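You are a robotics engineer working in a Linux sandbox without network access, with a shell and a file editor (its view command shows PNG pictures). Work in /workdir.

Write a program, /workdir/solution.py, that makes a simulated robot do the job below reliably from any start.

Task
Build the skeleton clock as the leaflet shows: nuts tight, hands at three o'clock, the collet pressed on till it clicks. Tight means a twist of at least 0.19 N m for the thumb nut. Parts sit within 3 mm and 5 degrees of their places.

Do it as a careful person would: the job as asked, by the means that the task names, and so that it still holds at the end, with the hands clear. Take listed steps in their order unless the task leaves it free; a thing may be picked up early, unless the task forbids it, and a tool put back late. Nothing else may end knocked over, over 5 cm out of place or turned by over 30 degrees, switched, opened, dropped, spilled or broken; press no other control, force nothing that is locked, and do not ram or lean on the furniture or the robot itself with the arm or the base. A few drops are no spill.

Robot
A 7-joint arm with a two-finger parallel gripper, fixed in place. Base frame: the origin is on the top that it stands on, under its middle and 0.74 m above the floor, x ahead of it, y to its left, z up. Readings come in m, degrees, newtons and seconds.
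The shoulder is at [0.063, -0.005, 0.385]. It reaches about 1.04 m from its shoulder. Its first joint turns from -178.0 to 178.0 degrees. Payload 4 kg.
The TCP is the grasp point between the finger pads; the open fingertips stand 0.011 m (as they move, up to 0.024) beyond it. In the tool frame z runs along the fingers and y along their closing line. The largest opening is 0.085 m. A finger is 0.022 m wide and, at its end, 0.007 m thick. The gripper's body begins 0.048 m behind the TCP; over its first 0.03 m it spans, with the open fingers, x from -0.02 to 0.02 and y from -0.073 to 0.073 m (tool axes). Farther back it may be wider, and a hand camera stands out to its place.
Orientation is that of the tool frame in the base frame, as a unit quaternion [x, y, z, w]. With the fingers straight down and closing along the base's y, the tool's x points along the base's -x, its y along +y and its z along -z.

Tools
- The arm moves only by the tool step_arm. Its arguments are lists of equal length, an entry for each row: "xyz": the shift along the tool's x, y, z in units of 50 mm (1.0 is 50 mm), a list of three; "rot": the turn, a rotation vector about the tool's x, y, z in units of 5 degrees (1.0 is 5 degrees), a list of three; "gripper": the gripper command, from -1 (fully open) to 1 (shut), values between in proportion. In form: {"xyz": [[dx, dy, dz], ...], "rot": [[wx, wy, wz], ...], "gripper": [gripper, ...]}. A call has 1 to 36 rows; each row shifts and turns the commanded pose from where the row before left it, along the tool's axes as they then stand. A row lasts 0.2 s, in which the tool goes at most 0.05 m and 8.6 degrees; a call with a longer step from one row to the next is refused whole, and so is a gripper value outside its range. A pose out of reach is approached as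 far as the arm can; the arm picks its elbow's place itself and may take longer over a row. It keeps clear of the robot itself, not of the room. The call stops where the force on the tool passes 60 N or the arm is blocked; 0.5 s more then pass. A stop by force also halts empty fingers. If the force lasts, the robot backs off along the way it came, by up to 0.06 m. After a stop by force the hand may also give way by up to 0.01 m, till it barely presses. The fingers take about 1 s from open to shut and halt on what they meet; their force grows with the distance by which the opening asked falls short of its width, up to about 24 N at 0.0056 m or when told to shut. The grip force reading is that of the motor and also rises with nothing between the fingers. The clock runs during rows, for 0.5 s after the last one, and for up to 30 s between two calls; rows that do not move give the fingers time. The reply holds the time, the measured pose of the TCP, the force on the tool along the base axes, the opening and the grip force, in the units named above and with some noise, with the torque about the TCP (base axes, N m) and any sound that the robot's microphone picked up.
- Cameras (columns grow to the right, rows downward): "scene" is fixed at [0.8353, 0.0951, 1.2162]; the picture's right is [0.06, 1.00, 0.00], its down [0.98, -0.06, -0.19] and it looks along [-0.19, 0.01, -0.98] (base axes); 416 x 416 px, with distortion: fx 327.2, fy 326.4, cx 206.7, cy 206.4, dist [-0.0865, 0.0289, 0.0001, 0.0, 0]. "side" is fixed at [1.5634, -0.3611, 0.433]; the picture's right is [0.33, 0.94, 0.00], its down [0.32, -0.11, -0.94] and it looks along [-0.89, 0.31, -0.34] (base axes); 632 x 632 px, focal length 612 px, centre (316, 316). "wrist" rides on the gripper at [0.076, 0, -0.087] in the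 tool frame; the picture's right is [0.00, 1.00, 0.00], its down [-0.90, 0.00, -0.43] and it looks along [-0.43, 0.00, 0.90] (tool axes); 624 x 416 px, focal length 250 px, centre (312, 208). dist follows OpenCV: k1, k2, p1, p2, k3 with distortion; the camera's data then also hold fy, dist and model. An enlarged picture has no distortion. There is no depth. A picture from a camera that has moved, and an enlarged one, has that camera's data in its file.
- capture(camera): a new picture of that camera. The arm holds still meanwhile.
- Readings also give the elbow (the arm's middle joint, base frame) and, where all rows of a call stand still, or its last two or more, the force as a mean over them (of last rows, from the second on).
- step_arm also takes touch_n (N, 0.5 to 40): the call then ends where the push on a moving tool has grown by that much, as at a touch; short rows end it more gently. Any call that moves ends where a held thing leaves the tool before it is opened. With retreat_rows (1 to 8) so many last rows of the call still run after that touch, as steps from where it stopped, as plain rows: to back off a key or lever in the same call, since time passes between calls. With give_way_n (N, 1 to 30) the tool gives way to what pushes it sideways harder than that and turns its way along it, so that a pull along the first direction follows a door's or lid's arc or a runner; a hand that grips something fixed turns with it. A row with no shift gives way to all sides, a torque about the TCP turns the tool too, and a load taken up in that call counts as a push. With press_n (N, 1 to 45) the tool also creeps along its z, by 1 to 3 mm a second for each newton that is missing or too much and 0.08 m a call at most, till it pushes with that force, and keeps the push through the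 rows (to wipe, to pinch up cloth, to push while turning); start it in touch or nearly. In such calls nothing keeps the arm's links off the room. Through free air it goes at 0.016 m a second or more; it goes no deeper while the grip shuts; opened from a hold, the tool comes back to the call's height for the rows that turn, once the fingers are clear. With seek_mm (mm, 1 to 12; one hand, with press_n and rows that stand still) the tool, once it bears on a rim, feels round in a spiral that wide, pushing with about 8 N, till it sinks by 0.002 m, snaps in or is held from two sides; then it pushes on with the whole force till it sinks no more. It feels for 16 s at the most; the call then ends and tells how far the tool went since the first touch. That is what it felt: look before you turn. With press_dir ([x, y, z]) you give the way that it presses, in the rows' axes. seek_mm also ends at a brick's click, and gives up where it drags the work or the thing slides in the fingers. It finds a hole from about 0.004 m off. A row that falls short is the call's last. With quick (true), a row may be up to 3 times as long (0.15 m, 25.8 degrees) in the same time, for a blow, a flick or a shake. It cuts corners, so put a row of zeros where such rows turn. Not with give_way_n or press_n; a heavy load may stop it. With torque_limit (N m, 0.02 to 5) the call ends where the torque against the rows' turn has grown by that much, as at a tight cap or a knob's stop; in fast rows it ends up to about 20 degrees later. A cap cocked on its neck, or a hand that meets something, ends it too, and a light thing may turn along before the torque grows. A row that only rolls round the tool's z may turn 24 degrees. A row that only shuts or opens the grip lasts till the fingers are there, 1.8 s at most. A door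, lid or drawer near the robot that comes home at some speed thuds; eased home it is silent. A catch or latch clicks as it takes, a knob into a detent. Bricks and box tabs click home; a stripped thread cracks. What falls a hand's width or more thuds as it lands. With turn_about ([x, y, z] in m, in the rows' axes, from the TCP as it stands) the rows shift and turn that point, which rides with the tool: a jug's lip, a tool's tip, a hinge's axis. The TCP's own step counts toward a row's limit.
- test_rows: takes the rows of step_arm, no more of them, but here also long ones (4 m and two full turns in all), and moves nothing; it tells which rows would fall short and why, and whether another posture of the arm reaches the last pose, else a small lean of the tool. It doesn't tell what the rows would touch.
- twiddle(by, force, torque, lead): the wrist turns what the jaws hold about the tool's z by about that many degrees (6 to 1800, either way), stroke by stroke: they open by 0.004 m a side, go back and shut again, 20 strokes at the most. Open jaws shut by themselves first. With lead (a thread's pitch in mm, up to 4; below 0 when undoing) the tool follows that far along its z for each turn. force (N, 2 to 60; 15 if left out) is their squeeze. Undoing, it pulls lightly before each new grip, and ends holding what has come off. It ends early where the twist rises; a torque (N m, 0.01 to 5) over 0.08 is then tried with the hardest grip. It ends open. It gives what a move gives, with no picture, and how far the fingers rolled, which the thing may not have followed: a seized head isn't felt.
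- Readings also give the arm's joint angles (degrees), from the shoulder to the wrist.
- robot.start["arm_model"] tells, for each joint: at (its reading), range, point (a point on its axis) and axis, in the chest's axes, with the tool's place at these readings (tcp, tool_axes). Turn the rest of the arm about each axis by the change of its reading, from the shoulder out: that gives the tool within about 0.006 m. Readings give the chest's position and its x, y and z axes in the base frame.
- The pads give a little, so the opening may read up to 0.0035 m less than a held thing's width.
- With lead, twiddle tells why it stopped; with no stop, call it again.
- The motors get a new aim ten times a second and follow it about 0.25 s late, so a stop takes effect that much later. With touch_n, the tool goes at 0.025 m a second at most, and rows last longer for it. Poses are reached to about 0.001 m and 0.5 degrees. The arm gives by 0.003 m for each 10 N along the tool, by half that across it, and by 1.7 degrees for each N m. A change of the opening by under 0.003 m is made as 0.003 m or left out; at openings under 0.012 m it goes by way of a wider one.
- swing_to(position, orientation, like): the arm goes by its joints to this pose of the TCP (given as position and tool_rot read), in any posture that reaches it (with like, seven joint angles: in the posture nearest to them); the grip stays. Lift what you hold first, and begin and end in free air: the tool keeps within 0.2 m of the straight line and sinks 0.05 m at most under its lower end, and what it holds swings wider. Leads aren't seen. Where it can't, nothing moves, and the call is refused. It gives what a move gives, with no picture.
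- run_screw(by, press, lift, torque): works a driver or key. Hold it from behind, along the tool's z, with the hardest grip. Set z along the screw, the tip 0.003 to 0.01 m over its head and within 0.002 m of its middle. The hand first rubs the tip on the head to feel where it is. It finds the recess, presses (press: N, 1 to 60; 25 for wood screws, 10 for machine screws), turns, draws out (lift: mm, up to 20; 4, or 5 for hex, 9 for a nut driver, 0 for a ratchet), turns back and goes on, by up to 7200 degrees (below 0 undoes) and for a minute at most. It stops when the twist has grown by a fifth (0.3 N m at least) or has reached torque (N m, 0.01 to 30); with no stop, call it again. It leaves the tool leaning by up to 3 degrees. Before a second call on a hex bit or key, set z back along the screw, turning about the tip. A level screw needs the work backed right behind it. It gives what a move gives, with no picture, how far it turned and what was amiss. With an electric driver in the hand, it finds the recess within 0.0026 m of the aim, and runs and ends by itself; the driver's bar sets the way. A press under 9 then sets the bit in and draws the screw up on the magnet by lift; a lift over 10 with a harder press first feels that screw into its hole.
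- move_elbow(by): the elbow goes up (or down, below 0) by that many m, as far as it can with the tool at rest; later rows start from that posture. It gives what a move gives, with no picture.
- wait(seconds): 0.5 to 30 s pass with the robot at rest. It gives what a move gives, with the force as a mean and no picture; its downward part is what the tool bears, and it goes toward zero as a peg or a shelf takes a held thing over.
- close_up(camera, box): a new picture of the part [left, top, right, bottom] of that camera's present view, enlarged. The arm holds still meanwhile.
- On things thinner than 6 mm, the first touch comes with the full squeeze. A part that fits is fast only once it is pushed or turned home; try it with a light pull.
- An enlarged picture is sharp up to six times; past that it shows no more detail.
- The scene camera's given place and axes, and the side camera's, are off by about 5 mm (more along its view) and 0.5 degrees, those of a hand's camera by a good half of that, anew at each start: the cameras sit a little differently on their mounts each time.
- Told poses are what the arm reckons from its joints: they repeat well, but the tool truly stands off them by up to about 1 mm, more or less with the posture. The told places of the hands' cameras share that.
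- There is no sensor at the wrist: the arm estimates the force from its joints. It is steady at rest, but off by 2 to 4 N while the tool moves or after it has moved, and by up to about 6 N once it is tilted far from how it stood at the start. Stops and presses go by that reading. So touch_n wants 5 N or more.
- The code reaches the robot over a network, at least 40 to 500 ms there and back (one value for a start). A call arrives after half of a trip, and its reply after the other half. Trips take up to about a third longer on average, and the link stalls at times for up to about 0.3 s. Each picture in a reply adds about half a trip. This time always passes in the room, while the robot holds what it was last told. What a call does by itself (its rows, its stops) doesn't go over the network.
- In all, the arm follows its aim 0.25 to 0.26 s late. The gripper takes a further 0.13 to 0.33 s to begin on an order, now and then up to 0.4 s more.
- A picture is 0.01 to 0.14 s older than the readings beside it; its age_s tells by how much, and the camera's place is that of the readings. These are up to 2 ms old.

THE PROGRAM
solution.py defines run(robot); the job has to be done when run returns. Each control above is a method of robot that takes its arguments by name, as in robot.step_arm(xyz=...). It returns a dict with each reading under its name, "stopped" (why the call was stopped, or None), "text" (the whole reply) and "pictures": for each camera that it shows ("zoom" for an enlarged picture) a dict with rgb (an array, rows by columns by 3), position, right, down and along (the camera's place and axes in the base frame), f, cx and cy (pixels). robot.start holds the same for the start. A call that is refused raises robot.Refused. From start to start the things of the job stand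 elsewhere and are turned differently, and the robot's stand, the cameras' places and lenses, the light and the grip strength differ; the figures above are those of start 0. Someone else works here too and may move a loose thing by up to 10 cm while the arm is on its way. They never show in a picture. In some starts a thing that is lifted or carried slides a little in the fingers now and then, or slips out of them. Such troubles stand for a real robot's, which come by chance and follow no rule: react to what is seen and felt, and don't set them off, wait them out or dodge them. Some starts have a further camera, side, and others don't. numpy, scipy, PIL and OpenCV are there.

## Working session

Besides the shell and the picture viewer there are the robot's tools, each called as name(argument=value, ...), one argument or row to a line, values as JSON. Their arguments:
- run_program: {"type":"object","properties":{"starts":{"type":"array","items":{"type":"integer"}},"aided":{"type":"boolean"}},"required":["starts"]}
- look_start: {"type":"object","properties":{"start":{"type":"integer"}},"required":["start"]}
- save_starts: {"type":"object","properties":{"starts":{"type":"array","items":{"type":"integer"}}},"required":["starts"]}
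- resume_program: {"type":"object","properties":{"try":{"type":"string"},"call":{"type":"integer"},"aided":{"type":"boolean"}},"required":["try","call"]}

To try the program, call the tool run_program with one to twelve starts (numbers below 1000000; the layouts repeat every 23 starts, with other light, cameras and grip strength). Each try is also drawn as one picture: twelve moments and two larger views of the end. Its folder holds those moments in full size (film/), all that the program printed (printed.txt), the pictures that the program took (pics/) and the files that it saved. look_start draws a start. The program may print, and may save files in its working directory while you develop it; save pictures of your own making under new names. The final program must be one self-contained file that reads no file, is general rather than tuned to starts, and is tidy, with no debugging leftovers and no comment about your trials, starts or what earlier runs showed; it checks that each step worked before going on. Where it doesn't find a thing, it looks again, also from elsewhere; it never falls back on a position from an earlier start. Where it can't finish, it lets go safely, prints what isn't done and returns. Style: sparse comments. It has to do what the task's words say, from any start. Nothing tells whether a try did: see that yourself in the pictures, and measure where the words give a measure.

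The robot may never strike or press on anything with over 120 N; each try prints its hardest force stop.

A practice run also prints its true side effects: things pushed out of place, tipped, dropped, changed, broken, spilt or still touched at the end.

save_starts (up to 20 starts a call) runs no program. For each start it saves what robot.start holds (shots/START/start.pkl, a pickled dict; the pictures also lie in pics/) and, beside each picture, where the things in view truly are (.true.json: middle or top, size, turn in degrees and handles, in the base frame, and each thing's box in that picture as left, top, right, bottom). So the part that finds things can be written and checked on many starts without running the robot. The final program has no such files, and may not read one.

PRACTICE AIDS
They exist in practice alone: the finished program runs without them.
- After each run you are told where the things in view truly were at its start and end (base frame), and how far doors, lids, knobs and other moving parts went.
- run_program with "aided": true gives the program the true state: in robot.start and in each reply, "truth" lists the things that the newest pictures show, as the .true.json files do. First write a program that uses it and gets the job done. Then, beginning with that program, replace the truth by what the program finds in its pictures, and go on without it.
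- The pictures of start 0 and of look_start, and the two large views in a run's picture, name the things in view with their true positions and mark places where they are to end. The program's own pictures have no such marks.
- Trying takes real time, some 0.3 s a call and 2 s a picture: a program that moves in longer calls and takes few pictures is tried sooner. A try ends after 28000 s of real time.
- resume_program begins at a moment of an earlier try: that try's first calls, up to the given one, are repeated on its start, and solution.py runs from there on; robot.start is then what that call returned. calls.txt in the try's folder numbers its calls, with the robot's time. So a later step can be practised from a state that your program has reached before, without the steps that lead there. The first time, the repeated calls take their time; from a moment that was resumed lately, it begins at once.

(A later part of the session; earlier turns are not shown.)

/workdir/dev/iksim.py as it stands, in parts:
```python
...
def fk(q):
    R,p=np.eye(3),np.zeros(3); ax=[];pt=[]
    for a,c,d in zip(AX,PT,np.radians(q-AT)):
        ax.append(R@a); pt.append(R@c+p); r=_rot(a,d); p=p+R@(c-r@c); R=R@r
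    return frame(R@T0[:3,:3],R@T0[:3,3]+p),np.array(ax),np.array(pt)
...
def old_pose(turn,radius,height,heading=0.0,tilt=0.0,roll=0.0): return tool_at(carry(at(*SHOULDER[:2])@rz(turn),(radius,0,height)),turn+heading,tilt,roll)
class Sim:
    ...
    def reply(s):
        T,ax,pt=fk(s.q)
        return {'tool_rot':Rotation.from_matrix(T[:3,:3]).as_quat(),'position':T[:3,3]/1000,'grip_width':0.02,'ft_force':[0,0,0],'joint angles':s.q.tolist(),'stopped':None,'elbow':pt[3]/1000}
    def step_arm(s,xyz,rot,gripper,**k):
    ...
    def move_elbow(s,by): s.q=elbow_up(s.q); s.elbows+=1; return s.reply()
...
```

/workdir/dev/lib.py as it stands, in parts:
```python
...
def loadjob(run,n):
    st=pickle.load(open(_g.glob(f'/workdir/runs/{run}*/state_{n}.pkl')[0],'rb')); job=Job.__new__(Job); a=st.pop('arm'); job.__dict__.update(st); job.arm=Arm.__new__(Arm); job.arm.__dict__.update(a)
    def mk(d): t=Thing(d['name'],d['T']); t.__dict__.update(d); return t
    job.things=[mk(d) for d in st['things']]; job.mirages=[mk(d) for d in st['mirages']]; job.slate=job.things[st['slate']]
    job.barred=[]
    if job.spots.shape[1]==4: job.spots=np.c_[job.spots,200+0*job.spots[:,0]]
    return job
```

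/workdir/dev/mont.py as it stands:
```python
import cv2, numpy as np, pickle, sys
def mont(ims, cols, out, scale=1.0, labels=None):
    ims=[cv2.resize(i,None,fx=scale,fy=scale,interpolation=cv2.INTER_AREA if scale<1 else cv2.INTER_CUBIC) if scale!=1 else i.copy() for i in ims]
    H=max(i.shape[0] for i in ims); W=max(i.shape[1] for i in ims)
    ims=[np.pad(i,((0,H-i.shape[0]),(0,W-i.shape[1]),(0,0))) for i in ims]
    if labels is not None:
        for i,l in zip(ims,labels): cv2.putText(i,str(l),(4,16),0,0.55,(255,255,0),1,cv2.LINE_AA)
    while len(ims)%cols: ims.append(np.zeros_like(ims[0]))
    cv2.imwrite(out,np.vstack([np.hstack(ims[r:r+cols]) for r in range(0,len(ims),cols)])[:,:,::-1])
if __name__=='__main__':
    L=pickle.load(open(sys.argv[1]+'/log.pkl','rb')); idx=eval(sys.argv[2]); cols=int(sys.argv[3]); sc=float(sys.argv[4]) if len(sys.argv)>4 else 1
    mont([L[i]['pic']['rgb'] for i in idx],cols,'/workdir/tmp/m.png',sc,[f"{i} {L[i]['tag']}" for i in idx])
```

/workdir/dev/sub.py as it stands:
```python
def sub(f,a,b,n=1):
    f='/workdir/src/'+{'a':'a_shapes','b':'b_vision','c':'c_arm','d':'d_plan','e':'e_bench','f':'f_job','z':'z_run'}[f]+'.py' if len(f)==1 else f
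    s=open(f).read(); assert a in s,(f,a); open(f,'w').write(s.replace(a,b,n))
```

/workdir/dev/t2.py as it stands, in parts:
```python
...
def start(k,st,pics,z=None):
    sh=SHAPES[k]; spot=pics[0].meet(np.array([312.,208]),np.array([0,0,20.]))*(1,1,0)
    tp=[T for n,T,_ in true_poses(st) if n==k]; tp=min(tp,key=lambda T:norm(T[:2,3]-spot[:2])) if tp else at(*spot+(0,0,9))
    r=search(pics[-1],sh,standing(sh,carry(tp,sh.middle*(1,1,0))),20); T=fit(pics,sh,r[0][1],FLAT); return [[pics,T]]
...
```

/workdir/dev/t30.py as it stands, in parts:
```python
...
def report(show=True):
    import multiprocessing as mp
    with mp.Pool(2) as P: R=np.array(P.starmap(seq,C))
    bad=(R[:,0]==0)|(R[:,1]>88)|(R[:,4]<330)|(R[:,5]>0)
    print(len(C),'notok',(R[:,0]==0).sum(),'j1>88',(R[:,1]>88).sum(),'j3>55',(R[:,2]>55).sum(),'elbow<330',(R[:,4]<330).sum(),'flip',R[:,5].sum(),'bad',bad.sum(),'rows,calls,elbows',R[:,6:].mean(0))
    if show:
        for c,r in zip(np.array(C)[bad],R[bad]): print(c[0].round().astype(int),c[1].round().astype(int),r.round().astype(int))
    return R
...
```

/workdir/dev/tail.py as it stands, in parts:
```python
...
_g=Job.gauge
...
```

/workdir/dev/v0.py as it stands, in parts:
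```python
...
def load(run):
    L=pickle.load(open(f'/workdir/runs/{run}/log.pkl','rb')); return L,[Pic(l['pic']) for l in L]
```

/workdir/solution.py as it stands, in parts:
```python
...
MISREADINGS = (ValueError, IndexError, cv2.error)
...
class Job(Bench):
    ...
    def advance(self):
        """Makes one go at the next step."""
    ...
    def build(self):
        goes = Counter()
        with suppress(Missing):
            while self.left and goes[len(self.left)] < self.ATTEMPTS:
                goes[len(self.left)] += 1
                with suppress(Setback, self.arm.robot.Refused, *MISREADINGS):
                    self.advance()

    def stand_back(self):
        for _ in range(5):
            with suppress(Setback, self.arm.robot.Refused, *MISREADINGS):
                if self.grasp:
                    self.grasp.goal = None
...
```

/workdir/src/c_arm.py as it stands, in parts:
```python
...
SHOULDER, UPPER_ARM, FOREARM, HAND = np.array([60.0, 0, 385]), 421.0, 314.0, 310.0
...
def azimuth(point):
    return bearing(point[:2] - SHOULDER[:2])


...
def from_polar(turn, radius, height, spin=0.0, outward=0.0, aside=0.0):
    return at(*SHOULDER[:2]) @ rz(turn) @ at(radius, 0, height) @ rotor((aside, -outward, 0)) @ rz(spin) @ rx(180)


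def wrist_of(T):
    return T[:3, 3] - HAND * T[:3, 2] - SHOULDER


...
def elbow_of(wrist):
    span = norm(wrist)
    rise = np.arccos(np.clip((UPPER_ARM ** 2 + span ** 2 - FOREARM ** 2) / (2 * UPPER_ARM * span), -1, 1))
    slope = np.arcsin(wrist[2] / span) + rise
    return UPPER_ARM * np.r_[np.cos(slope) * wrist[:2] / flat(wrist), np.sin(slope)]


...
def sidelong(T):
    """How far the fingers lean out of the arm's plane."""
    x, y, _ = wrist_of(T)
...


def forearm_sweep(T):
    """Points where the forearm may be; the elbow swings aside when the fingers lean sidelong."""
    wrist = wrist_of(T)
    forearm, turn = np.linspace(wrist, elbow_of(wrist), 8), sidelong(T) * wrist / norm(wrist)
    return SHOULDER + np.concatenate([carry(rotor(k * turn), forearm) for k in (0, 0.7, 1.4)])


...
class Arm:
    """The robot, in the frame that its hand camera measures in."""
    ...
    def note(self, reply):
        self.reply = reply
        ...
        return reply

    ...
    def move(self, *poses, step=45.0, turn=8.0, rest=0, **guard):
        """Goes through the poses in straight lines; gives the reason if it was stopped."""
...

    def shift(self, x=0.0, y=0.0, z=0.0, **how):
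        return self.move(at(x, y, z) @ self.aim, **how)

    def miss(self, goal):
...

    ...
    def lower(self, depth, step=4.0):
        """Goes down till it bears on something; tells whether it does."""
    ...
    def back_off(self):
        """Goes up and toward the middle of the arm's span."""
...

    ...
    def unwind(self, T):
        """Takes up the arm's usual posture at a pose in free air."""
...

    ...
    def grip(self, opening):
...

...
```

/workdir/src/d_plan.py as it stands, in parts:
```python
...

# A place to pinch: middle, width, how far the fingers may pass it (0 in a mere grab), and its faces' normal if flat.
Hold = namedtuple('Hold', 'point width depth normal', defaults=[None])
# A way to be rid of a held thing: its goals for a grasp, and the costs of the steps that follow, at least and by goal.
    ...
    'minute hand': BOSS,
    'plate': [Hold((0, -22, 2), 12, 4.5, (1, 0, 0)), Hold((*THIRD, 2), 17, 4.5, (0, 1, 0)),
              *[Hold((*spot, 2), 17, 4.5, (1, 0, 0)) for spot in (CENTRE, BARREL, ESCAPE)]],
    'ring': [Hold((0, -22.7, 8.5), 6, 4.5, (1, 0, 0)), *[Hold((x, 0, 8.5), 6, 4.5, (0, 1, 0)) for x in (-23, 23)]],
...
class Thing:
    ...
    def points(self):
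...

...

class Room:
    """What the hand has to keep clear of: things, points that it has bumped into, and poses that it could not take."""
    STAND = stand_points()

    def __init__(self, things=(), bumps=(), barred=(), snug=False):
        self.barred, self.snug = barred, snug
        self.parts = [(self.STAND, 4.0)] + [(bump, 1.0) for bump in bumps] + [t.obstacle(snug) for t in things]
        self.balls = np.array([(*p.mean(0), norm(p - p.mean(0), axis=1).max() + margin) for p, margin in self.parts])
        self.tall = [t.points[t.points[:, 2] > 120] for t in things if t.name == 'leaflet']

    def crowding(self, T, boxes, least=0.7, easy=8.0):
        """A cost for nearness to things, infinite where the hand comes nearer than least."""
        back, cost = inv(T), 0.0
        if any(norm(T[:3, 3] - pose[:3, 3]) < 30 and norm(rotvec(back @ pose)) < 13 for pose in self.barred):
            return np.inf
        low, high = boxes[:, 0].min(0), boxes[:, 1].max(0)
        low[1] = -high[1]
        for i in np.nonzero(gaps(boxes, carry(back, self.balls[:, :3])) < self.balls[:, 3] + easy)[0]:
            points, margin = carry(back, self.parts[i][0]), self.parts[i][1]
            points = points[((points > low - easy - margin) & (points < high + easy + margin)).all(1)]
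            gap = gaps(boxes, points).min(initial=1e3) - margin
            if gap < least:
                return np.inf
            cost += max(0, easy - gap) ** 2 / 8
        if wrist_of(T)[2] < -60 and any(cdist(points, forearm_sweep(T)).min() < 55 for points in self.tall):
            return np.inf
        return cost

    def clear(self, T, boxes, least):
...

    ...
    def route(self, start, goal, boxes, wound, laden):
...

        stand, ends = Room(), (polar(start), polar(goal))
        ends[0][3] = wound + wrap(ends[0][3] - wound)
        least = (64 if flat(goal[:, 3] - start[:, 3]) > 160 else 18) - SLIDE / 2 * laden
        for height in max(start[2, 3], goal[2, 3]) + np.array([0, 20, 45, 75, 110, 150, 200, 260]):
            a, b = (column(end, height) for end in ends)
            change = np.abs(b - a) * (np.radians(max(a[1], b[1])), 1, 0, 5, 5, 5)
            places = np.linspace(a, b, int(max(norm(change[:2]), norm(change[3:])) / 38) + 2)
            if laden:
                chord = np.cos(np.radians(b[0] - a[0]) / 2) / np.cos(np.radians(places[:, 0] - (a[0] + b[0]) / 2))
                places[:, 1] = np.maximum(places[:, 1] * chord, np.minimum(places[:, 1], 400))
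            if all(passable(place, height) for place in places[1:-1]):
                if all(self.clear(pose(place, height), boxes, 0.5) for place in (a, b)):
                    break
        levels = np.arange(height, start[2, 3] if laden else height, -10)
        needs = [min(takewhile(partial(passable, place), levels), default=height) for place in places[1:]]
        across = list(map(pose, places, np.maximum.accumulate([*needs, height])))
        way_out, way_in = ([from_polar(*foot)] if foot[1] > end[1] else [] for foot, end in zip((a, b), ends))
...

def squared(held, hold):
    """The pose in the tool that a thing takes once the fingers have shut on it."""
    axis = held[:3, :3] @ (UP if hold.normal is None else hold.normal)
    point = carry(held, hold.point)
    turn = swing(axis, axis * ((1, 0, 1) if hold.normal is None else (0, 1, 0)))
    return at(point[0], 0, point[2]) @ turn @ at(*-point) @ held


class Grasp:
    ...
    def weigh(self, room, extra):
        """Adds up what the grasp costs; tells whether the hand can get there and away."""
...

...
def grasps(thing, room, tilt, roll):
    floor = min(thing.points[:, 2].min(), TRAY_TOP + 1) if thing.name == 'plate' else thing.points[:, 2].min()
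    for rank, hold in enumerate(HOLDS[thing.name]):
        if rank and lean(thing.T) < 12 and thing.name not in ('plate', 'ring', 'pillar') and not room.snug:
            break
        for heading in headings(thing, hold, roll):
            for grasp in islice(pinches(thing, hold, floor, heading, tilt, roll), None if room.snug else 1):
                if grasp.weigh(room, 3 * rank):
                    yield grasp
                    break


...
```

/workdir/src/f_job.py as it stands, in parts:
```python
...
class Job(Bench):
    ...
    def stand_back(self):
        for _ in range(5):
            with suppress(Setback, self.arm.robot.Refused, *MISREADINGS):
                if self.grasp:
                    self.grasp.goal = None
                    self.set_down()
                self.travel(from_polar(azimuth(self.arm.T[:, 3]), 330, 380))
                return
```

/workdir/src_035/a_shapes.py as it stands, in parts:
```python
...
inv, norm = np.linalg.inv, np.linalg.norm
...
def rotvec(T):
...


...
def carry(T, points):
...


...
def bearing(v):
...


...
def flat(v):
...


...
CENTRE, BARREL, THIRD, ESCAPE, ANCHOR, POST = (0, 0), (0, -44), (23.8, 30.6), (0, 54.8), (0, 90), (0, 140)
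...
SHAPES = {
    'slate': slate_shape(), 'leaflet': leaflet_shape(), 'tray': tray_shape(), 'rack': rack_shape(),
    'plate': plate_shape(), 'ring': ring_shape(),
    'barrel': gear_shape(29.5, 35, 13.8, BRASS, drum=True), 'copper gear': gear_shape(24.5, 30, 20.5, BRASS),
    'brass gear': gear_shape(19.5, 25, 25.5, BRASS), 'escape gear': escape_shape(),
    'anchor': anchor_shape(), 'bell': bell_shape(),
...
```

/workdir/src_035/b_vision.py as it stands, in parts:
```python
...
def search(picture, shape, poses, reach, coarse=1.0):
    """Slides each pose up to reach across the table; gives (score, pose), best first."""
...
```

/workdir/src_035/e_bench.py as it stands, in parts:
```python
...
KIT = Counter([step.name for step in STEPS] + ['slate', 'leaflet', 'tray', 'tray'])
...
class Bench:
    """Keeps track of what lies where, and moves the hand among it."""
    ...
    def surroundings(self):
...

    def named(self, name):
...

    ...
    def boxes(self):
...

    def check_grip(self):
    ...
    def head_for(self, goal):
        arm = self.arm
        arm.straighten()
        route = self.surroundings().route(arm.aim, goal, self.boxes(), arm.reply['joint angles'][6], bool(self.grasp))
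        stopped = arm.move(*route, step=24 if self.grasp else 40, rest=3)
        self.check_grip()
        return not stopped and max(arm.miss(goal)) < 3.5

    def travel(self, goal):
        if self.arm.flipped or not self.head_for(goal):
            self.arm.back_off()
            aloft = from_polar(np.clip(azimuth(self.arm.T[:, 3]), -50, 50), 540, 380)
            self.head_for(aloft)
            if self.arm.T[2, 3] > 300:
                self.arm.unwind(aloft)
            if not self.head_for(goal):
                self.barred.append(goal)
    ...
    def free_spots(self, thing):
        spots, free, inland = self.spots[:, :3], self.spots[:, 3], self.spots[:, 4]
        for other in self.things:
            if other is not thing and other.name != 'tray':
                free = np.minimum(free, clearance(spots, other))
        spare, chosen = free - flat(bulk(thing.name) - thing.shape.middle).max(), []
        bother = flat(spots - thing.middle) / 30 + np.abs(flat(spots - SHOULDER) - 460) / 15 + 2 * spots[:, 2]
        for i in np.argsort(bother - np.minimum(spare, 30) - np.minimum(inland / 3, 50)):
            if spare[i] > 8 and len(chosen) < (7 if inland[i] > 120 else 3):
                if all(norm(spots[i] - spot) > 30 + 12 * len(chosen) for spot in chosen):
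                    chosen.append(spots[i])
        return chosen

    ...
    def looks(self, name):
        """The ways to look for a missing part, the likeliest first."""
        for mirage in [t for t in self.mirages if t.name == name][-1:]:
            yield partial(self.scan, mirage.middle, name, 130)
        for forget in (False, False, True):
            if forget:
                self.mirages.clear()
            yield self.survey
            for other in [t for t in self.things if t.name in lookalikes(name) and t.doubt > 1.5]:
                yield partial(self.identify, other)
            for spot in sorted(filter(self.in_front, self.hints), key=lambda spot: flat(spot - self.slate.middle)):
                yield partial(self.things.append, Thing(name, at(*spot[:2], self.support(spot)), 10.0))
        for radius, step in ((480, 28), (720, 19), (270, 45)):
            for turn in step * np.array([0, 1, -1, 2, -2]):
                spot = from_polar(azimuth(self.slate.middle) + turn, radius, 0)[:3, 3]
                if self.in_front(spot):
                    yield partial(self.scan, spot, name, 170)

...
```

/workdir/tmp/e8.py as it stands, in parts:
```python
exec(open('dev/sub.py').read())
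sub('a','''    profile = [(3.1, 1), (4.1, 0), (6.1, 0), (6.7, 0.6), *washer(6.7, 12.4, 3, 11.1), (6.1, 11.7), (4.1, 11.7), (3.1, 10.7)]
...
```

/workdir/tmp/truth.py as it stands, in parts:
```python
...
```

```bash
cd /workdir && cat > dev/t31.py <<'E'
import sys; V=sys.argv[1:]; sys.argv=['x']
exec(open('dev/t30.py').read())
def bend(T):
    wrist = wrist_of(T)
    forearm, out = wrist - elbow_of(wrist), wrist[:2] / flat(wrist)
    return bearing((-forearm[2], forearm[:2] @ out)) - bearing((-T[2, 2], T[:2, 2] @ out))
src=open('src/d_plan.py').read(); src=src[src.index('class Room'):src.index('def squared')]
for v in V:
    o=dict(x.split('=') for x in v.split(',') if '=' in x); s=src
    if 'clip' in o:
        a,b=map(float,o['clip'].split(':'))
        s=s.replace("            if laden:\n",f"""            for place in places[1:-1]:
                most = {a} + {b} * abs(bend(from_polar(*place[:2], height, *place[3:5])))
                place[5] = np.clip(place[5], -most, most)
            if laden:
""")
    exec(s)
    def straighten(self,o=o):
        q=self.reply['joint angles']
        if abs(q[2])>float(o.get('j3',30)) and q[5]>float(o.get('j6',-999)): self.note(self.robot.move_elbow(by=0.2))
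    Arm.straighten=straighten
    def head_for(self,goal,o=o):
        arm=self.arm; arm.straighten()
        route=self.surroundings().route(arm.aim,goal,self.boxes(),arm.reply['joint angles'][6],True)
        while route:
            turns=np.cumsum([norm(rotvec(inv(A)@B)) for A,B in zip([arm.aim]+route,route)])
            n=max(1,(turns<float(o.get('leg',999))).sum()); leg,route=route[:n],route[n:]
            stopped=arm.move(*leg,step=24,rest=0 if route else 3)
            if route: arm.straighten()
        return not stopped and max(arm.miss(goal))<3.5
    Bench.head_for=head_for
    print(v,end=' '); report('show' in o)
E
export OMP_NUM_THREADS=1 OPENBLAS_NUM_THREADS=1; time python3 dev/t31.py j6=0 j6=0,clip=3:0.5 clip=3:0.5 j6=0,clip=3:0.5,leg=70,show=1
```

```text
j6=0 221 notok 2 j1>88 11 j3>55 14 elbow<330 7 flip 2.0 bad 16 rows,calls,elbows [81.78  7.29  0.33]
j6=0,clip=3:0.5 221 notok 2 j1>88 11 j3>55 11 elbow<330 6 flip 2.0 bad 16 rows,calls,elbows [82.56  7.29  0.32]
clip=3:0.5 221 notok 2 j1>88 11 j3>55 11 elbow<330 6 flip 2.0 bad 16 rows,calls,elbows [82.56  7.29  0.35]
j6=0,clip=3:0.5,leg=70,show=1 221 notok 2 j1>88 11 j3>55 4 elbow<330 3 flip 2.0 bad 14 rows,calls,elbows [82.46  8.58  0.37]
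[ -7 709  33 -43  -5   5] [ -5 613  39 -61  63   0] [  1  60  69 124 310   1  84   9   1]
[-75 598  12   3  55   0] [-72 586  26   0 -18   0] [  1  93  20  24 471   0  68   8   0]
[-75 599  12   3  50   0] [-79 568  25   0 -25   0] [  1  92  21  23 436   0  67   8   0]
[-41 196  29  -2 -35   0] [-76 382  44 -93  55   0] [  1  89  43  56 466   0  99  10   3]
[-68 445  28   1  45   5] [-10 592  63 -66 -45   0] [  0  93  33  33 345   0  91   9   0]
[-68 445  28   1  45   5] [-10 593  63 -65 -45   0] [  0  93  33  33 321   0  92   9   0]
[-42 195  29  -2 -35   0] [-77 330  44 -94  55   0] [  1  90  49  56 454   0  97  11   3]
[ 48 335  38  96 -15   0] [-45 682  50  31  75   0] [  1  64  41 141 426   1 109  11   0]
[-72 478  29   0 -20   0] [-97 294  52 -93  70   0] [  1 107  48  58 384   0  92  11   2]
[-101  291   63  -74   20    0] [-10 534  79 -36  20   0] [  1  90  54  55 639   0  98   9   2]
[  -5  462  123 -120   45    0] [-83 354  39  -1 -51   0] [  1  91  50  21 480   0  96   9   1]
[  6 845  26 -46  50   0] [-88 322  26 -91  50   0] [  1  99  44  59 348   0 133  11   2]
[-18 970  41   0  65   0] [-21 674  62   0  43   0] [  1  23   4   5 327   0  76   7   0]
[ -7 710  33 -44   0   0] [ 36 660  38 -31  68   0] [  1  92  48  54 374   0  92   9   0]
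real	1m57.023s
user	3m40.273s
sys	0m0.217s
```

```bash
cd /workdir && cat > /tmp/d.py <<'E'
__name__='x'
exec(open('dev/iksim.py').read())
import re
for r in sorted(_g.glob('runs/03[25]_*')):
    run=r[5:]; n=min(int(re.search(r'_(\d+)\.pkl',f)[1]) for f in _g.glob(r+'/state_*.pkl'))
    try: job=loadjob(run,n)
    except Exception as e: print(run,e); continue
    L=inv(job.named('leaflet')[0].T); ys=[]
    for l in open(r+'/trace.txt'):
        m=re.search(r' w [\d.]+ \[([-\d ]+)\]',l)
        if m: ys.append(carry(L,fk(np.array(m[1].split(),float))[2][3]))
    ys=np.array(ys); print(run,int(run[-3:])%23,'shoulder',carry(L,SHOULDER).round(),'elbow back',ys[ys[:,1].argsort()[-1]].round(),ys[ys[:,1].argsort()[-6]].round(),'left',ys[ys[:,0].argmin()].round())
job=loadjob('035_start116',177); L=inv(job.named('leaflet')[0].T)
print(carry(L,forearm_sweep(old_pose(35.8,659.6,37.9,-30.6,67.5))).round()[[0,7,15,23]], sidelong(old_pose(35.8,659.6,37.9,-30.6,67.5)))
print(SHAPES['leaflet'].cloud[:,:3].min(0),SHAPES['leaflet'].cloud[:,:3].max(0))
job=loadjob('035_start111',max(n for n in [int(re.search(r'_(\d+)\.pkl',f)[1]) for f in _g.glob('runs/035_start111/state_*.pkl')] if n<220)); L=inv(job.named('leaflet')[0].T)
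print(carry(L,fk(np.array([-127,64,-51,120,-70,-15,145.]))[2][3]))
E
python3 /tmp/d.py
```

```text
032_start100 8 shoulder [-304.  200.  385.] elbow back [-377.  211.  799.] [ 10.  53. 623.] left [-503.  -84.  623.]
032_start101 9 shoulder [-300.  199.  385.] elbow back [-358.  242.  800.] [-45.  18. 667.] left [-397. -113.  650.]
032_start102 10 shoulder [-325.  134.  385.] elbow back [-366.  209.  797.] [-217.    1.  769.] left [-389.  -53.  757.]
032_start103 11 shoulder [-315.  165.  385.] elbow back [-379.  211.  798.] [ 38.  64. 591.] left [-520.  -65.  672.]
032_start104 12 shoulder [-324.   98.  385.] elbow back [-51. 321. 614.] [ 56. 179. 545.] left [-429. -174.  688.]
032_start105 13 shoulder [-299.  183.  385.] elbow back [-372.  261.  792.] [108. 197. 489.] left [-519.   -9.  688.]
032_start106 14 shoulder [-309.  150.  385.] elbow back [-382.  152.  799.] [ 58. 138. 591.] left [-479. -150.  626.]
032_start107 15 shoulder [-346.  149.  385.] elbow back [-371.  223.  798.] [-134.  136.  748.] left [-488. -119.  676.]
032_start108 16 shoulder [-311.  181.  385.] elbow back [-354.  247.  798.] [ 59. 123. 578.] left [-516.  -34.  683.]
032_start109 17 shoulder [311. 148. 385.] elbow back [128. 492. 226.] [ 91. 463. 213.] left [-100.  129.  474.]
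035_start110 18 shoulder [-322.  240.  385.] elbow back [-362.  308.  798.] [ 29.  90. 563.] left [-510.  -72.  596.]
035_start111 19 shoulder [-316.  150.  385.] elbow back [-344.  220.  799.] [  5.  55. 640.] left [-691.  120.  574.]
035_start112 20 shoulder [-315.  238.  385.] elbow back [-345.  312.  798.] [-220.   80.  763.] left [-484.  -91.  584.]
035_start113 21 shoulder [-287.  200.  385.] elbow back [-326.  268.  798.] [ 31.  50. 616.] left [-440. -114.  620.]
035_start114 22 shoulder [-360.  171.  385.] elbow back [-423.  212.  799.] [-33.  81. 634.] left [-451. -172.  610.]
035_start115 0 shoulder [379.  98. 385.] elbow back [397. 171. 799.] [455. 135. 797.] left [-25.  93. 501.]
035_start116 1 shoulder [-300.  121.  385.] elbow back [-56. 458. 445.] [-72.  65. 735.] left [-340.  181.  800.]
035_start117 2 shoulder [-281.  200.  385.] elbow back [-354.  211.  799.] [ 24.  89. 652.] left [-384.   17.  750.]
[[124. 232. 157.]
 [ 99. 225. 469.]
 [ 47. 355. 435.]
 [-26. 437. 340.]] -45.08413059977863
[-214.    0.    0.] [214.   152.   263.27]
[-690.71  120.37  573.97]
```

```bash
cd /workdir && for r in runs/02[0-9]_* runs/03[0-9]_*; do [ -f $r/trace.txt ] && awk -v r=$(basename $r) '/STEP/{p=($0~/STEP plate/)} p&&/ grasp /{g=$0} p&&/step_arm/{if(match($0,/ w [0-9.]+/)) w=substr($0,RSTART+3,RLENGTH-3)} p&&(/gauged plate/||/slipped/){if(w+0>14||/slipped/) print r,w,substr($0,1,90)}' $r/trace.txt; done | head -30; cat dev/t10.py | head -30; python3 - <<'E'
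exec(open('dev/lib.py').read())
s=SHAPES['plate']; c=s.cloud[:,:3]; print(c[c[:,2]>3.9].mean(0))
E
```

```text
030_start19 0.0 [266 521s] SETBACK the plate slipped out
032_start101 0.0 [215 418s] SETBACK the plate slipped out
033_start101 0.0 [299 650s] SETBACK the plate slipped out
034_start105 0.0 [247 537s] SETBACK the plate slipped out
034_start106 0.0 [208 386s] SETBACK the plate slipped out
034_start106 17.5 [234 467s] gauged plate [ 0.6  0.2 -0.1] [-2.1  0.4  0.1] 0.97  
034_start107 0.0 [227 496s] SETBACK the plate slipped out
034_start107 17.6 [241 526s] gauged plate [ 0.4  0.1 -0.5] [-0.4  0.1  0.1] 0.98  
034_start108 0.0 [218 434s] SETBACK the plate slipped out
035_start115 0.0 [210 506s] SETBACK the plate slipped out
035_start115 0.0 [237 620s] SETBACK the plate slipped out
035_start115 0.0 [259 720s] SETBACK the plate slipped out
035_start115 0.0 [284 810s] SETBACK the plate slipped out
# plans for every part of every layout, from the true poses
exec(open('/workdir/dev/lib.py').read())
from types import SimpleNamespace as NS
for s in map(int,sys.argv[1:]):
    j=Job.__new__(Job); j.bumps,j.mirages,j.barred=[],[],[]; j.grasp=None; j.arm=NS(T=from_polar(0,400,300),width=60,opening=60); j.arm.aim=j.arm.T
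    j.arm.miss=lambda T:Arm.miss(j.arm,T); j.things=[]
    for k,T,tilt in true_poses(s):
        if tilt>60: T=at(*carry(T,(0,0,0))[:2],T[2,3])@rz(yaw(T))@ry(tilt)@at(*-SHAPES[k].middle); T=at(z=-carry(T,bulk(k))[:,2].min())@T
        j.things.append(Thing(k,T,1.0))
    j.slate=j.named('slate')[0]; j.things.append(Thing('leaflet',pickle.load(open('/workdir/dev/leaflets.pkl','rb'))[s]))
    j.spots=np.array([(*from_polar(a,r,0)[:3,3],60,200) for a in range(-100,101,10) for r in (350,450,550)])
    j.travel=lambda T:j.room().route(j.arm.T,T,j.boxes(),0,False); j.look=lambda *a:None
    out=[]
    for st in STEPS:
        if not j.named(st.name): continue
        th=min(j.named(st.name),key=lambda t:flat(t.middle-carry(j.slate.T,st.seat[:3,3]))); t=time.time()
        try:
            j.view(th.middle,0); g=j.choose_grasp(th,st); p=polar(g.tool); q=polar(g.goal@inv(g.held))
            if g.aside or abs(p[4])>12 or abs(p[5])>0 or g.cost>14: out.append('%s r%.0f h%.0f t%.0f/%.0f>h%.0f t%.0f c%.0f%s %.0fs'%(st.name[:6],p[1],p[3],p[4],p[5],q[3],q[4],g.cost,' ASIDE'*g.aside,time.time()-t)) if g.aside or g.cost>9 else 0
        except Setback as e: out.append('!! %s r%.0f %s'%(st.name,flat(th.middle-SHOULDER),e))
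        th.T,th.fitted,th.doubt=j.slate.T@st.seat,True,0.3
    print(s,'; '.join(out),flush=True)
[2.38 9.09 4.  ]
```

```bash
cd /workdir && cat > /tmp/e2.py <<'E'
exec(open('dev/sub.py').read())
sub('c','''def forearm_sweep(T):''','''def bend(T):
    """The angle between the fingers and the forearm, within the arm's plane."""
    wrist = wrist_of(T)
    forearm, outward = wrist - elbow_of(wrist), wrist[:2] / flat(wrist)
    return abs(bearing((-forearm[2], forearm[:2] @ outward)) - bearing((-T[2, 2], T[:2, 2] @ outward)))


def forearm_sweep(T):''')
sub('c','''    def shift(self, x=0.0''','''    def follow(self, route, step):
        """Goes along a route in legs, since the elbow drifts as the hand turns; tells whether it got there."""
        turns = np.cumsum([norm(rotvec(inv(A) @ B)) for A, B in zip([self.aim] + route, route)])
        count = max(1, (turns < 70).sum())
        if self.move(*route[:count], step=step, rest=0 if route[count:] else 3):
            return False
        if route[count:]:
            self.straighten()
            return self.follow(route[count:], step)
        return max(self.miss(route[-1])) < 3.5

    def shift(self, x=0.0''')
sub('d','''            if laden:
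                chord''','''            for place in places[1:-1]:
                # A wrist that is all but straight flips over if the fingers lean aside.
                most = 3 + bend(from_polar(*place[:2], height, *place[3:5])) / 2
                place[5] = np.clip(place[5], -most, most)
            if laden:
                chord''')
sub('d','''        self.tall = [t.points[t.points[:, 2] > 120] for t in things if t.name == 'leaflet']
''','''        self.leaflets = [(inv(t.T), t.points[t.points[:, 2] > 120]) for t in things if t.name == 'leaflet']
''')
sub('d','''        if wrist_of(T)[2] < -60 and any(cdist(points, forearm_sweep(T)).min() < 55 for points in self.tall):
            return np.inf
        return cost
''','''        return cost + (self.forearm_cost(forearm_sweep(T)) if wrist_of(T)[2] < -60 else 0)

    def forearm_cost(self, sweep):
        """A low forearm has to miss the leaflet, and had better keep out of the unseen room behind it."""
        return sum(np.inf if cdist(top, sweep).min() < 55 else max(0, carry(back, sweep)[:, 1].max() - 280) / 4
                   for back, top in self.leaflets)
''')
sub('d','''# A place to pinch: middle, width, how far the fingers may pass it (0 in a mere grab), and its faces' normal if flat.
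Hold = namedtuple('Hold', 'point width depth normal', defaults=[None])''','''# A place to pinch: middle, width, how far the fingers may pass it (0 in a mere grab), its faces' normal if flat,
# and a cost where the thing's weight tends to tip it there.
Hold = namedtuple('Hold', 'point width depth normal risk', defaults=[None, 0])''')
sub('d','''    'plate': [Hold((0, -22, 2), 12, 4.5, (1, 0, 0)), Hold((*THIRD, 2), 17, 4.5, (0, 1, 0)),
              *[Hold((*spot, 2), 17, 4.5, (1, 0, 0)) for spot in (CENTRE, BARREL, ESCAPE)]],''','''    'plate': [Hold((0, -22, 2), 12, 4.5, (1, 0, 0)), Hold((*CENTRE, 2), 17, 4.5, (1, 0, 0), 3),
              Hold((*THIRD, 2), 17, 4.5, (0, 1, 0), 30),
              *[Hold((*spot, 2), 17, 4.5, (1, 0, 0), 50) for spot in (ESCAPE, BARREL)]],''')
sub('d','grasp.weigh(room, 3 * rank)','grasp.weigh(room, 3 * rank + hold.risk)')
sub('e','''        stopped = arm.move(*route, step=24 if self.grasp else 40, rest=3)
        self.check_grip()
        return not stopped and max(arm.miss(goal)) < 3.5

    def travel(self, goal):
        if self.arm.flipped or not self.head_for(goal):
            self.arm.back_off()
            aloft = from_polar(np.clip(azimuth(self.arm.T[:, 3]), -50, 50), 540, 380)
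            self.head_for(aloft)
            if self.arm.T[2, 3] > 300:
                self.arm.unwind(aloft)
            if not''','''        arrived = arm.follow(route, 24 if self.grasp else 40)
        self.check_grip()
        return arrived

    def regain_posture(self):
        """Goes aloft and unwinds the arm there; failing that, where the wrist is nearly straight."""
        self.arm.back_off()
        turn = np.clip(azimuth(self.arm.T[:, 3]), -50, 50)
        for aloft in (from_polar(turn, 540, 380), from_polar(turn, 680, 390, outward=42)):
            self.head_for(aloft)
            with suppress(self.arm.robot.Refused):
                if self.arm.T[2, 3] > 300:
                    self.arm.unwind(aloft)
                break

    def travel(self, goal):
        if self.arm.flipped or not self.head_for(goal):
            self.regain_posture()
            if not''')
sub('e','''                self.mirages.clear()
''','''                self.mirages, self.things = [], [t for t in self.things if t.name in KIT]
''')
sub('e','''        bother = flat(spots - thing.middle) / 30 + np.abs(flat(spots - SHOULDER) - 460) / 15 + 2 * spots[:, 2]
''','''        bother = flat(spots - thing.middle) / 30 + np.abs(flat(spots - SHOULDER) - 460) / 15 + 2 * spots[:, 2]
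        bother += np.maximum(np.abs(azimuth(spots.T[..., 0:]) if 0 else 0) - 65, 0) / 2
''') if 0 else None
sub('f','''                self.travel(from_polar(azimuth(self.arm.T[:, 3]), 330, 380))
                return
''','''                self.travel(from_polar(azimuth(self.arm.T[:, 3]), 330, 380))
                return
        if self.grasp:
            self.arm.lower(self.arm.T[2, 3])
            self.arm.grip(self.grasp.opening)
            self.arm.shift(z=60, step=12)
''')
E
python3 /tmp/e2.py; cat dev/t23.py; export OMP_NUM_THREADS=1 OPENBLAS_NUM_THREADS=1; (time python3 dev/t23.py 035_start116:177:"escape gear") 2>&1 | cut -c1-250 & (python3 dev/t10.py 0 3) | cut -c1-600; wait
```

```text
# regrasp chain from a stored state: run:state:name
exec(open('/workdir/dev/t18.py').read().split("if __name__")[0])
for a in sys.argv[1:]:
    run,n,name=a.split(':'); job=loadjob(run,int(n)); th=job.named(name)[0]; t=time.time()
    n0=min(int(f.split('/v')[-1][:-4]) for f in _g.glob(f'/workdir/runs/{run}/v*.pkl')); p=pic(run,n0); p.T=job.drift@p.T; job.chart(p,*table_mask(p,job.slate.T))
    for k in range(4):
        th.doubt=0.3; g=job.choose_grasp(th,st(name))
        print(a,'cost %.0f'%g.cost,polar(g.tool).round(),'hold',np.round(g.hold.point),'%.0f'%g.hold.width,g.hold.depth,'at',(carry(g.held,g.hold.point)-(0,0,fingertip(g.hold.width))).round(1),'->',polar(g.goal@inv(g.held)).round(),'lean %.0f'%lean(g.goal),'%.0fs'%(time.time()-t),flush=True)
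        if k==0:
            r=job.room(th).route(at(z=22)@g.tool,at(z=35)@g.goal@inv(g.held),np.r_[g.boxes],0,True); print(' '.join('%d,%d,%d'%tuple(T[:3,3]) for T in r))
        if not g.aside: break
        th.T=settle(th.shape,g.goal)
035_start116:177:escape gear cost 52 [ -7. 708.  35. -44.  -0.  -0.] hold [ 0  0 32] 43 7 at [-0. -0. -7.] -> [ 33. 668.  39.  31.  55.  33.] lean 0 6s
762,-82,83 750,-43,93 739,-7,93 728,28,93 716,63,93 706,97,93 695,130,93 684,163,93 674,195,93 663,228,93 653,261,93 642,294,93 631,328,93 620,363,93 620,363,73
035_start116:177:escape gear cost 5 [ 34. 680.  60.  -0.  -0.  -0.] hold [ 0  0 40] 12 10 at [-0.   0.  -4.5] -> [-11. 490.  76.  -1.   0.  -0.] lean 0 7s

real	0m7.914s
user	0m7.567s
sys	0m0.212s
0 anchor r368 h15 t0/-0>h-141 t-0 c14 3s; plate r762 h-112 t8/7>h47 t-7 c17 1s; bell r957 h0 t55/-0>h0 t55 c47 ASIDE 0s; ring r262 h6 t0/-0>h-132 t-0 c12 1s; minute r416 h60 t0/-0>h-71 t-0 c10 1s
3 anchor r420 h-106 t-0/0>h64 t0 c14 3s; plate r763 h68 t8/7>h49 t7 c13 1s; bell r850 h0 t25/-0>h6 t25 c12 1s; ring r250 h-81 t-1/5>h49 t-3 c10 0s
```

```bash
cd /workdir && export OMP_NUM_THREADS=1 OPENBLAS_NUM_THREADS=1; python3 dev/t30.py 0; cat dev/build.sh; cat src/[a-y]_*.py > solution.py; cat >> solution.py <<'E'


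def run(robot):
    job = Job(robot)
    arm = job.arm
    def say(s): print(s, arm.T[:3, 3].round(), np.round(arm.reply['joint angles']), arm.reply['stopped'])
    job.travel(from_polar(0, 540, 380)); arm.unwind(from_polar(0, 540, 380)); say('aloft')
    T = from_polar(0, 680, 390, outward=42)
    job.travel(T); say('straight')
    arm.note(robot.swing_to(position=(T[:3, 3] / 1000).tolist(), like=[0, 30, 0, 88, -170, -20, 170], orientation=Rotation.from_matrix(T[:3, :3]).as_quat().tolist())); say('flipped')
    job.head_for(from_polar(0, 540, 380)); say('flipped aloft')
    unwind = arm.unwind
    def loud(T):
        say('try')
        try: unwind(T)
        except robot.Refused as e: print('refused', e); raise
    arm.unwind = loud
    job.travel(from_polar(0, 540, 370)); say('end')
E
```

```text
221 notok 2 j1>88 8 j3>55 3 elbow<330 3 flip 0.0 bad 10 rows,calls,elbows [71.57  8.51  0.39]
#!/bin/sh
# build.sh '{"state":...}'  -> development build;  build.sh final -> plain build
cd /workdir; cat src/[a-z]_*.py > solution.py
if [ "$1" != final ]; then cat dev/tail.py >> solution.py; echo "${1:-{\}}" > dev/opt.json; fi
python3 -c "import ast;ast.parse(open('solution.py').read())"; wc -l solution.py
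```

run_program(
  starts=[1],
)

```text
start 1: the program ran to its end; ended at 49 s after 15 calls; force stops 0; side effects: none; picture: runs/036_start1/film.png
truly, at the start (base frame, m): slate clock back middle [0.526, -0.082, 0.054], turned -127.0 degrees; clock pillar middle [0.193, -0.105, 0.024], turned 7.0 degrees; clock pillar middle [0.351, -0.113, 0.033], turned -127.0 degrees; clock pillar middle [0.294, -0.059, 0.033], turned -130.0 degrees; clock pillar middle [0.443, -0.24, 0.033], turned 42.0 degrees; spring barrel middle [0.594, 0.167, 0.033], turned 47.0 degrees; large copper gear middle [0.645, 0.085, 0.033], turned 114.0 degrees; small brass gear middle [0.721, 0.032, 0.033], turned 47.0 degrees; steel escape gear middle [0.76, -0.076, 0.015], turned -85.0 degrees; pallet anchor middle [0.785, 0.063, 0.033], turned 137.0 degrees; pierced clock plate middle [0.258, -0.255, 0.023], turned 45.0 degrees; clock bell middle [0.349, -0.391, 0.023], turned 45.0 degrees; chapter ring middle [0.713, 0.254, 0.015], turned 47.0 degrees; hour hand middle [0.872, 0.055, 0.005], turned 98.0 degrees; minute hand middle [0.857, 0.186, 0.014], turned 47.0 degrees; thumb nut middle [0.39, -0.237, 0.015], turned -135.0 degrees
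truly, at the end (base frame, m): slate clock back middle [0.526, -0.082, 0.054], turned -127.0 degrees; clock pillar middle [0.193, -0.105, 0.024], turned 7.0 degrees; clock pillar middle [0.351, -0.113, 0.033], turned -127.0 degrees; clock pillar middle [0.294, -0.059, 0.033], turned -130.0 degrees; clock pillar middle [0.443, -0.24, 0.033], turned 42.0 degrees; spring barrel middle [0.594, 0.167, 0.033], turned 47.0 degrees; large copper gear middle [0.645, 0.085, 0.033], turned 114.0 degrees; small brass gear middle [0.721, 0.032, 0.033], turned 47.0 degrees; steel escape gear middle [0.76, -0.076, 0.015], turned -85.0 degrees; pallet anchor middle [0.785, 0.063, 0.033], turned 137.0 degrees; pierced clock plate middle [0.258, -0.255, 0.023], turned 45.0 degrees; clock bell middle [0.349, -0.391, 0.023], turned 45.0 degrees; chapter ring middle [0.713, 0.254, 0.015], turned 47.0 degrees; hour hand middle [0.872, 0.055, 0.005], turned 98.0 degrees; minute hand middle [0.857, 0.186, 0.014], turned 47.0 degrees; thumb nut middle [0.39, -0.237, 0.015], turned -135.0 degrees
aloft [600.   0. 380.] [ 10.  33.  18.  66. -10.  82.   7.] None
straight [740.   0. 390.] [ 10.  27.  14.  90. -18.  23.  15.] None
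flipped [740.  -0. 390.] [ -27.   34.  -45.   88. -126.  -32.  138.] None
flipped aloft [600.  -1. 380.] [ -25.   42.  -53.   65. -148.  -87.  159.] None
try [600.  -1. 380.] [ -19.   38.  -38.   65. -158.  -84.  164.] None
end [600.  -0. 370.] [-2. 33. -4. 67.  2. 79. -1.] None
```

```bash
cd /workdir && cat > /tmp/e3.py <<'E'
exec(open('dev/sub.py').read())
sub('f','''        goes = Counter()
        with suppress(Missing):
            while self.left and goes[len(self.left)] < self.ATTEMPTS:
                goes[len(self.left)] += 1
                with suppress(Setback, self.arm.robot.Refused, *MISREADINGS):
                    self.advance()
''','''        goes = Counter()
        while self.left and goes[len(self.left)] < self.ATTEMPTS:
            goes[len(self.left)] += 1
            try:
                self.advance()
            except (Setback, self.arm.robot.Refused, *MISREADINGS) as setback:
                print(f'Setback at {self.arm.reply["time_s"]:.0f} s: {setback}')
            except Missing as missing:
                print(f'Giving up: {missing}')
                break
''')
E
python3 /tmp/e3.py; python3 -c "
import pickle;print(list(pickle.load(open('shots/0/start.pkl','rb')).keys()))"; grep -n "time_s" dev/tail.py | head -3; dev/build.sh final; awk 'length>120' solution.py | wc -l; python3 -m pyflakes solution.py 2>&1 | head; grep -n "open(\|pickle\|import" solution.py; head -12 solution.py; cp -r src src_037
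```

```text
['stopped', 'text', 'time_s', 'position', 'tool_rot', 'ft_force', 'moment', 'grip_width', 'grip_force', 'joint angles', 'elbow', 'chest position', 'chest axes', 'pictures', 'arm_model']
16:            _T[0]=o.get('time_s',_T[0]); ex={a:b for a,b in kw.items() if a not in('xyz','rot','gripper','box')}
18:                skip=('time_s','position','tool_rot','ft_force','moment','grip_width','grip_force','joint angles','elbow','chest position','chest axes','text','pictures','stopped','truth','mean force',"joints allow a turn about the tool's z of")
2285 solution.py
0
python3.13: No module named pyflakes
2:import re
3:from collections import Counter, namedtuple
4:from contextlib import suppress
5:from functools import cached_property, lru_cache, partial
6:from itertools import islice, product, takewhile
7:from operator import itemgetter
9:import cv2
10:import numpy as np
11:from scipy.spatial import ConvexHull
12:from scipy.spatial.distance import cdist
13:from scipy.spatial.transform import Rotation
"""Builds the skeleton clock. Lengths are in mm, angles in degrees, poses are 4x4 matrices."""
import re
from collections import Counter, namedtuple
from contextlib import suppress
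from functools import cached_property, lru_cache, partial
from itertools import islice, product, takewhile
from operator import itemgetter

import cv2
import numpy as np
from scipy.spatial import ConvexHull
from scipy.spatial.distance import cdist
```

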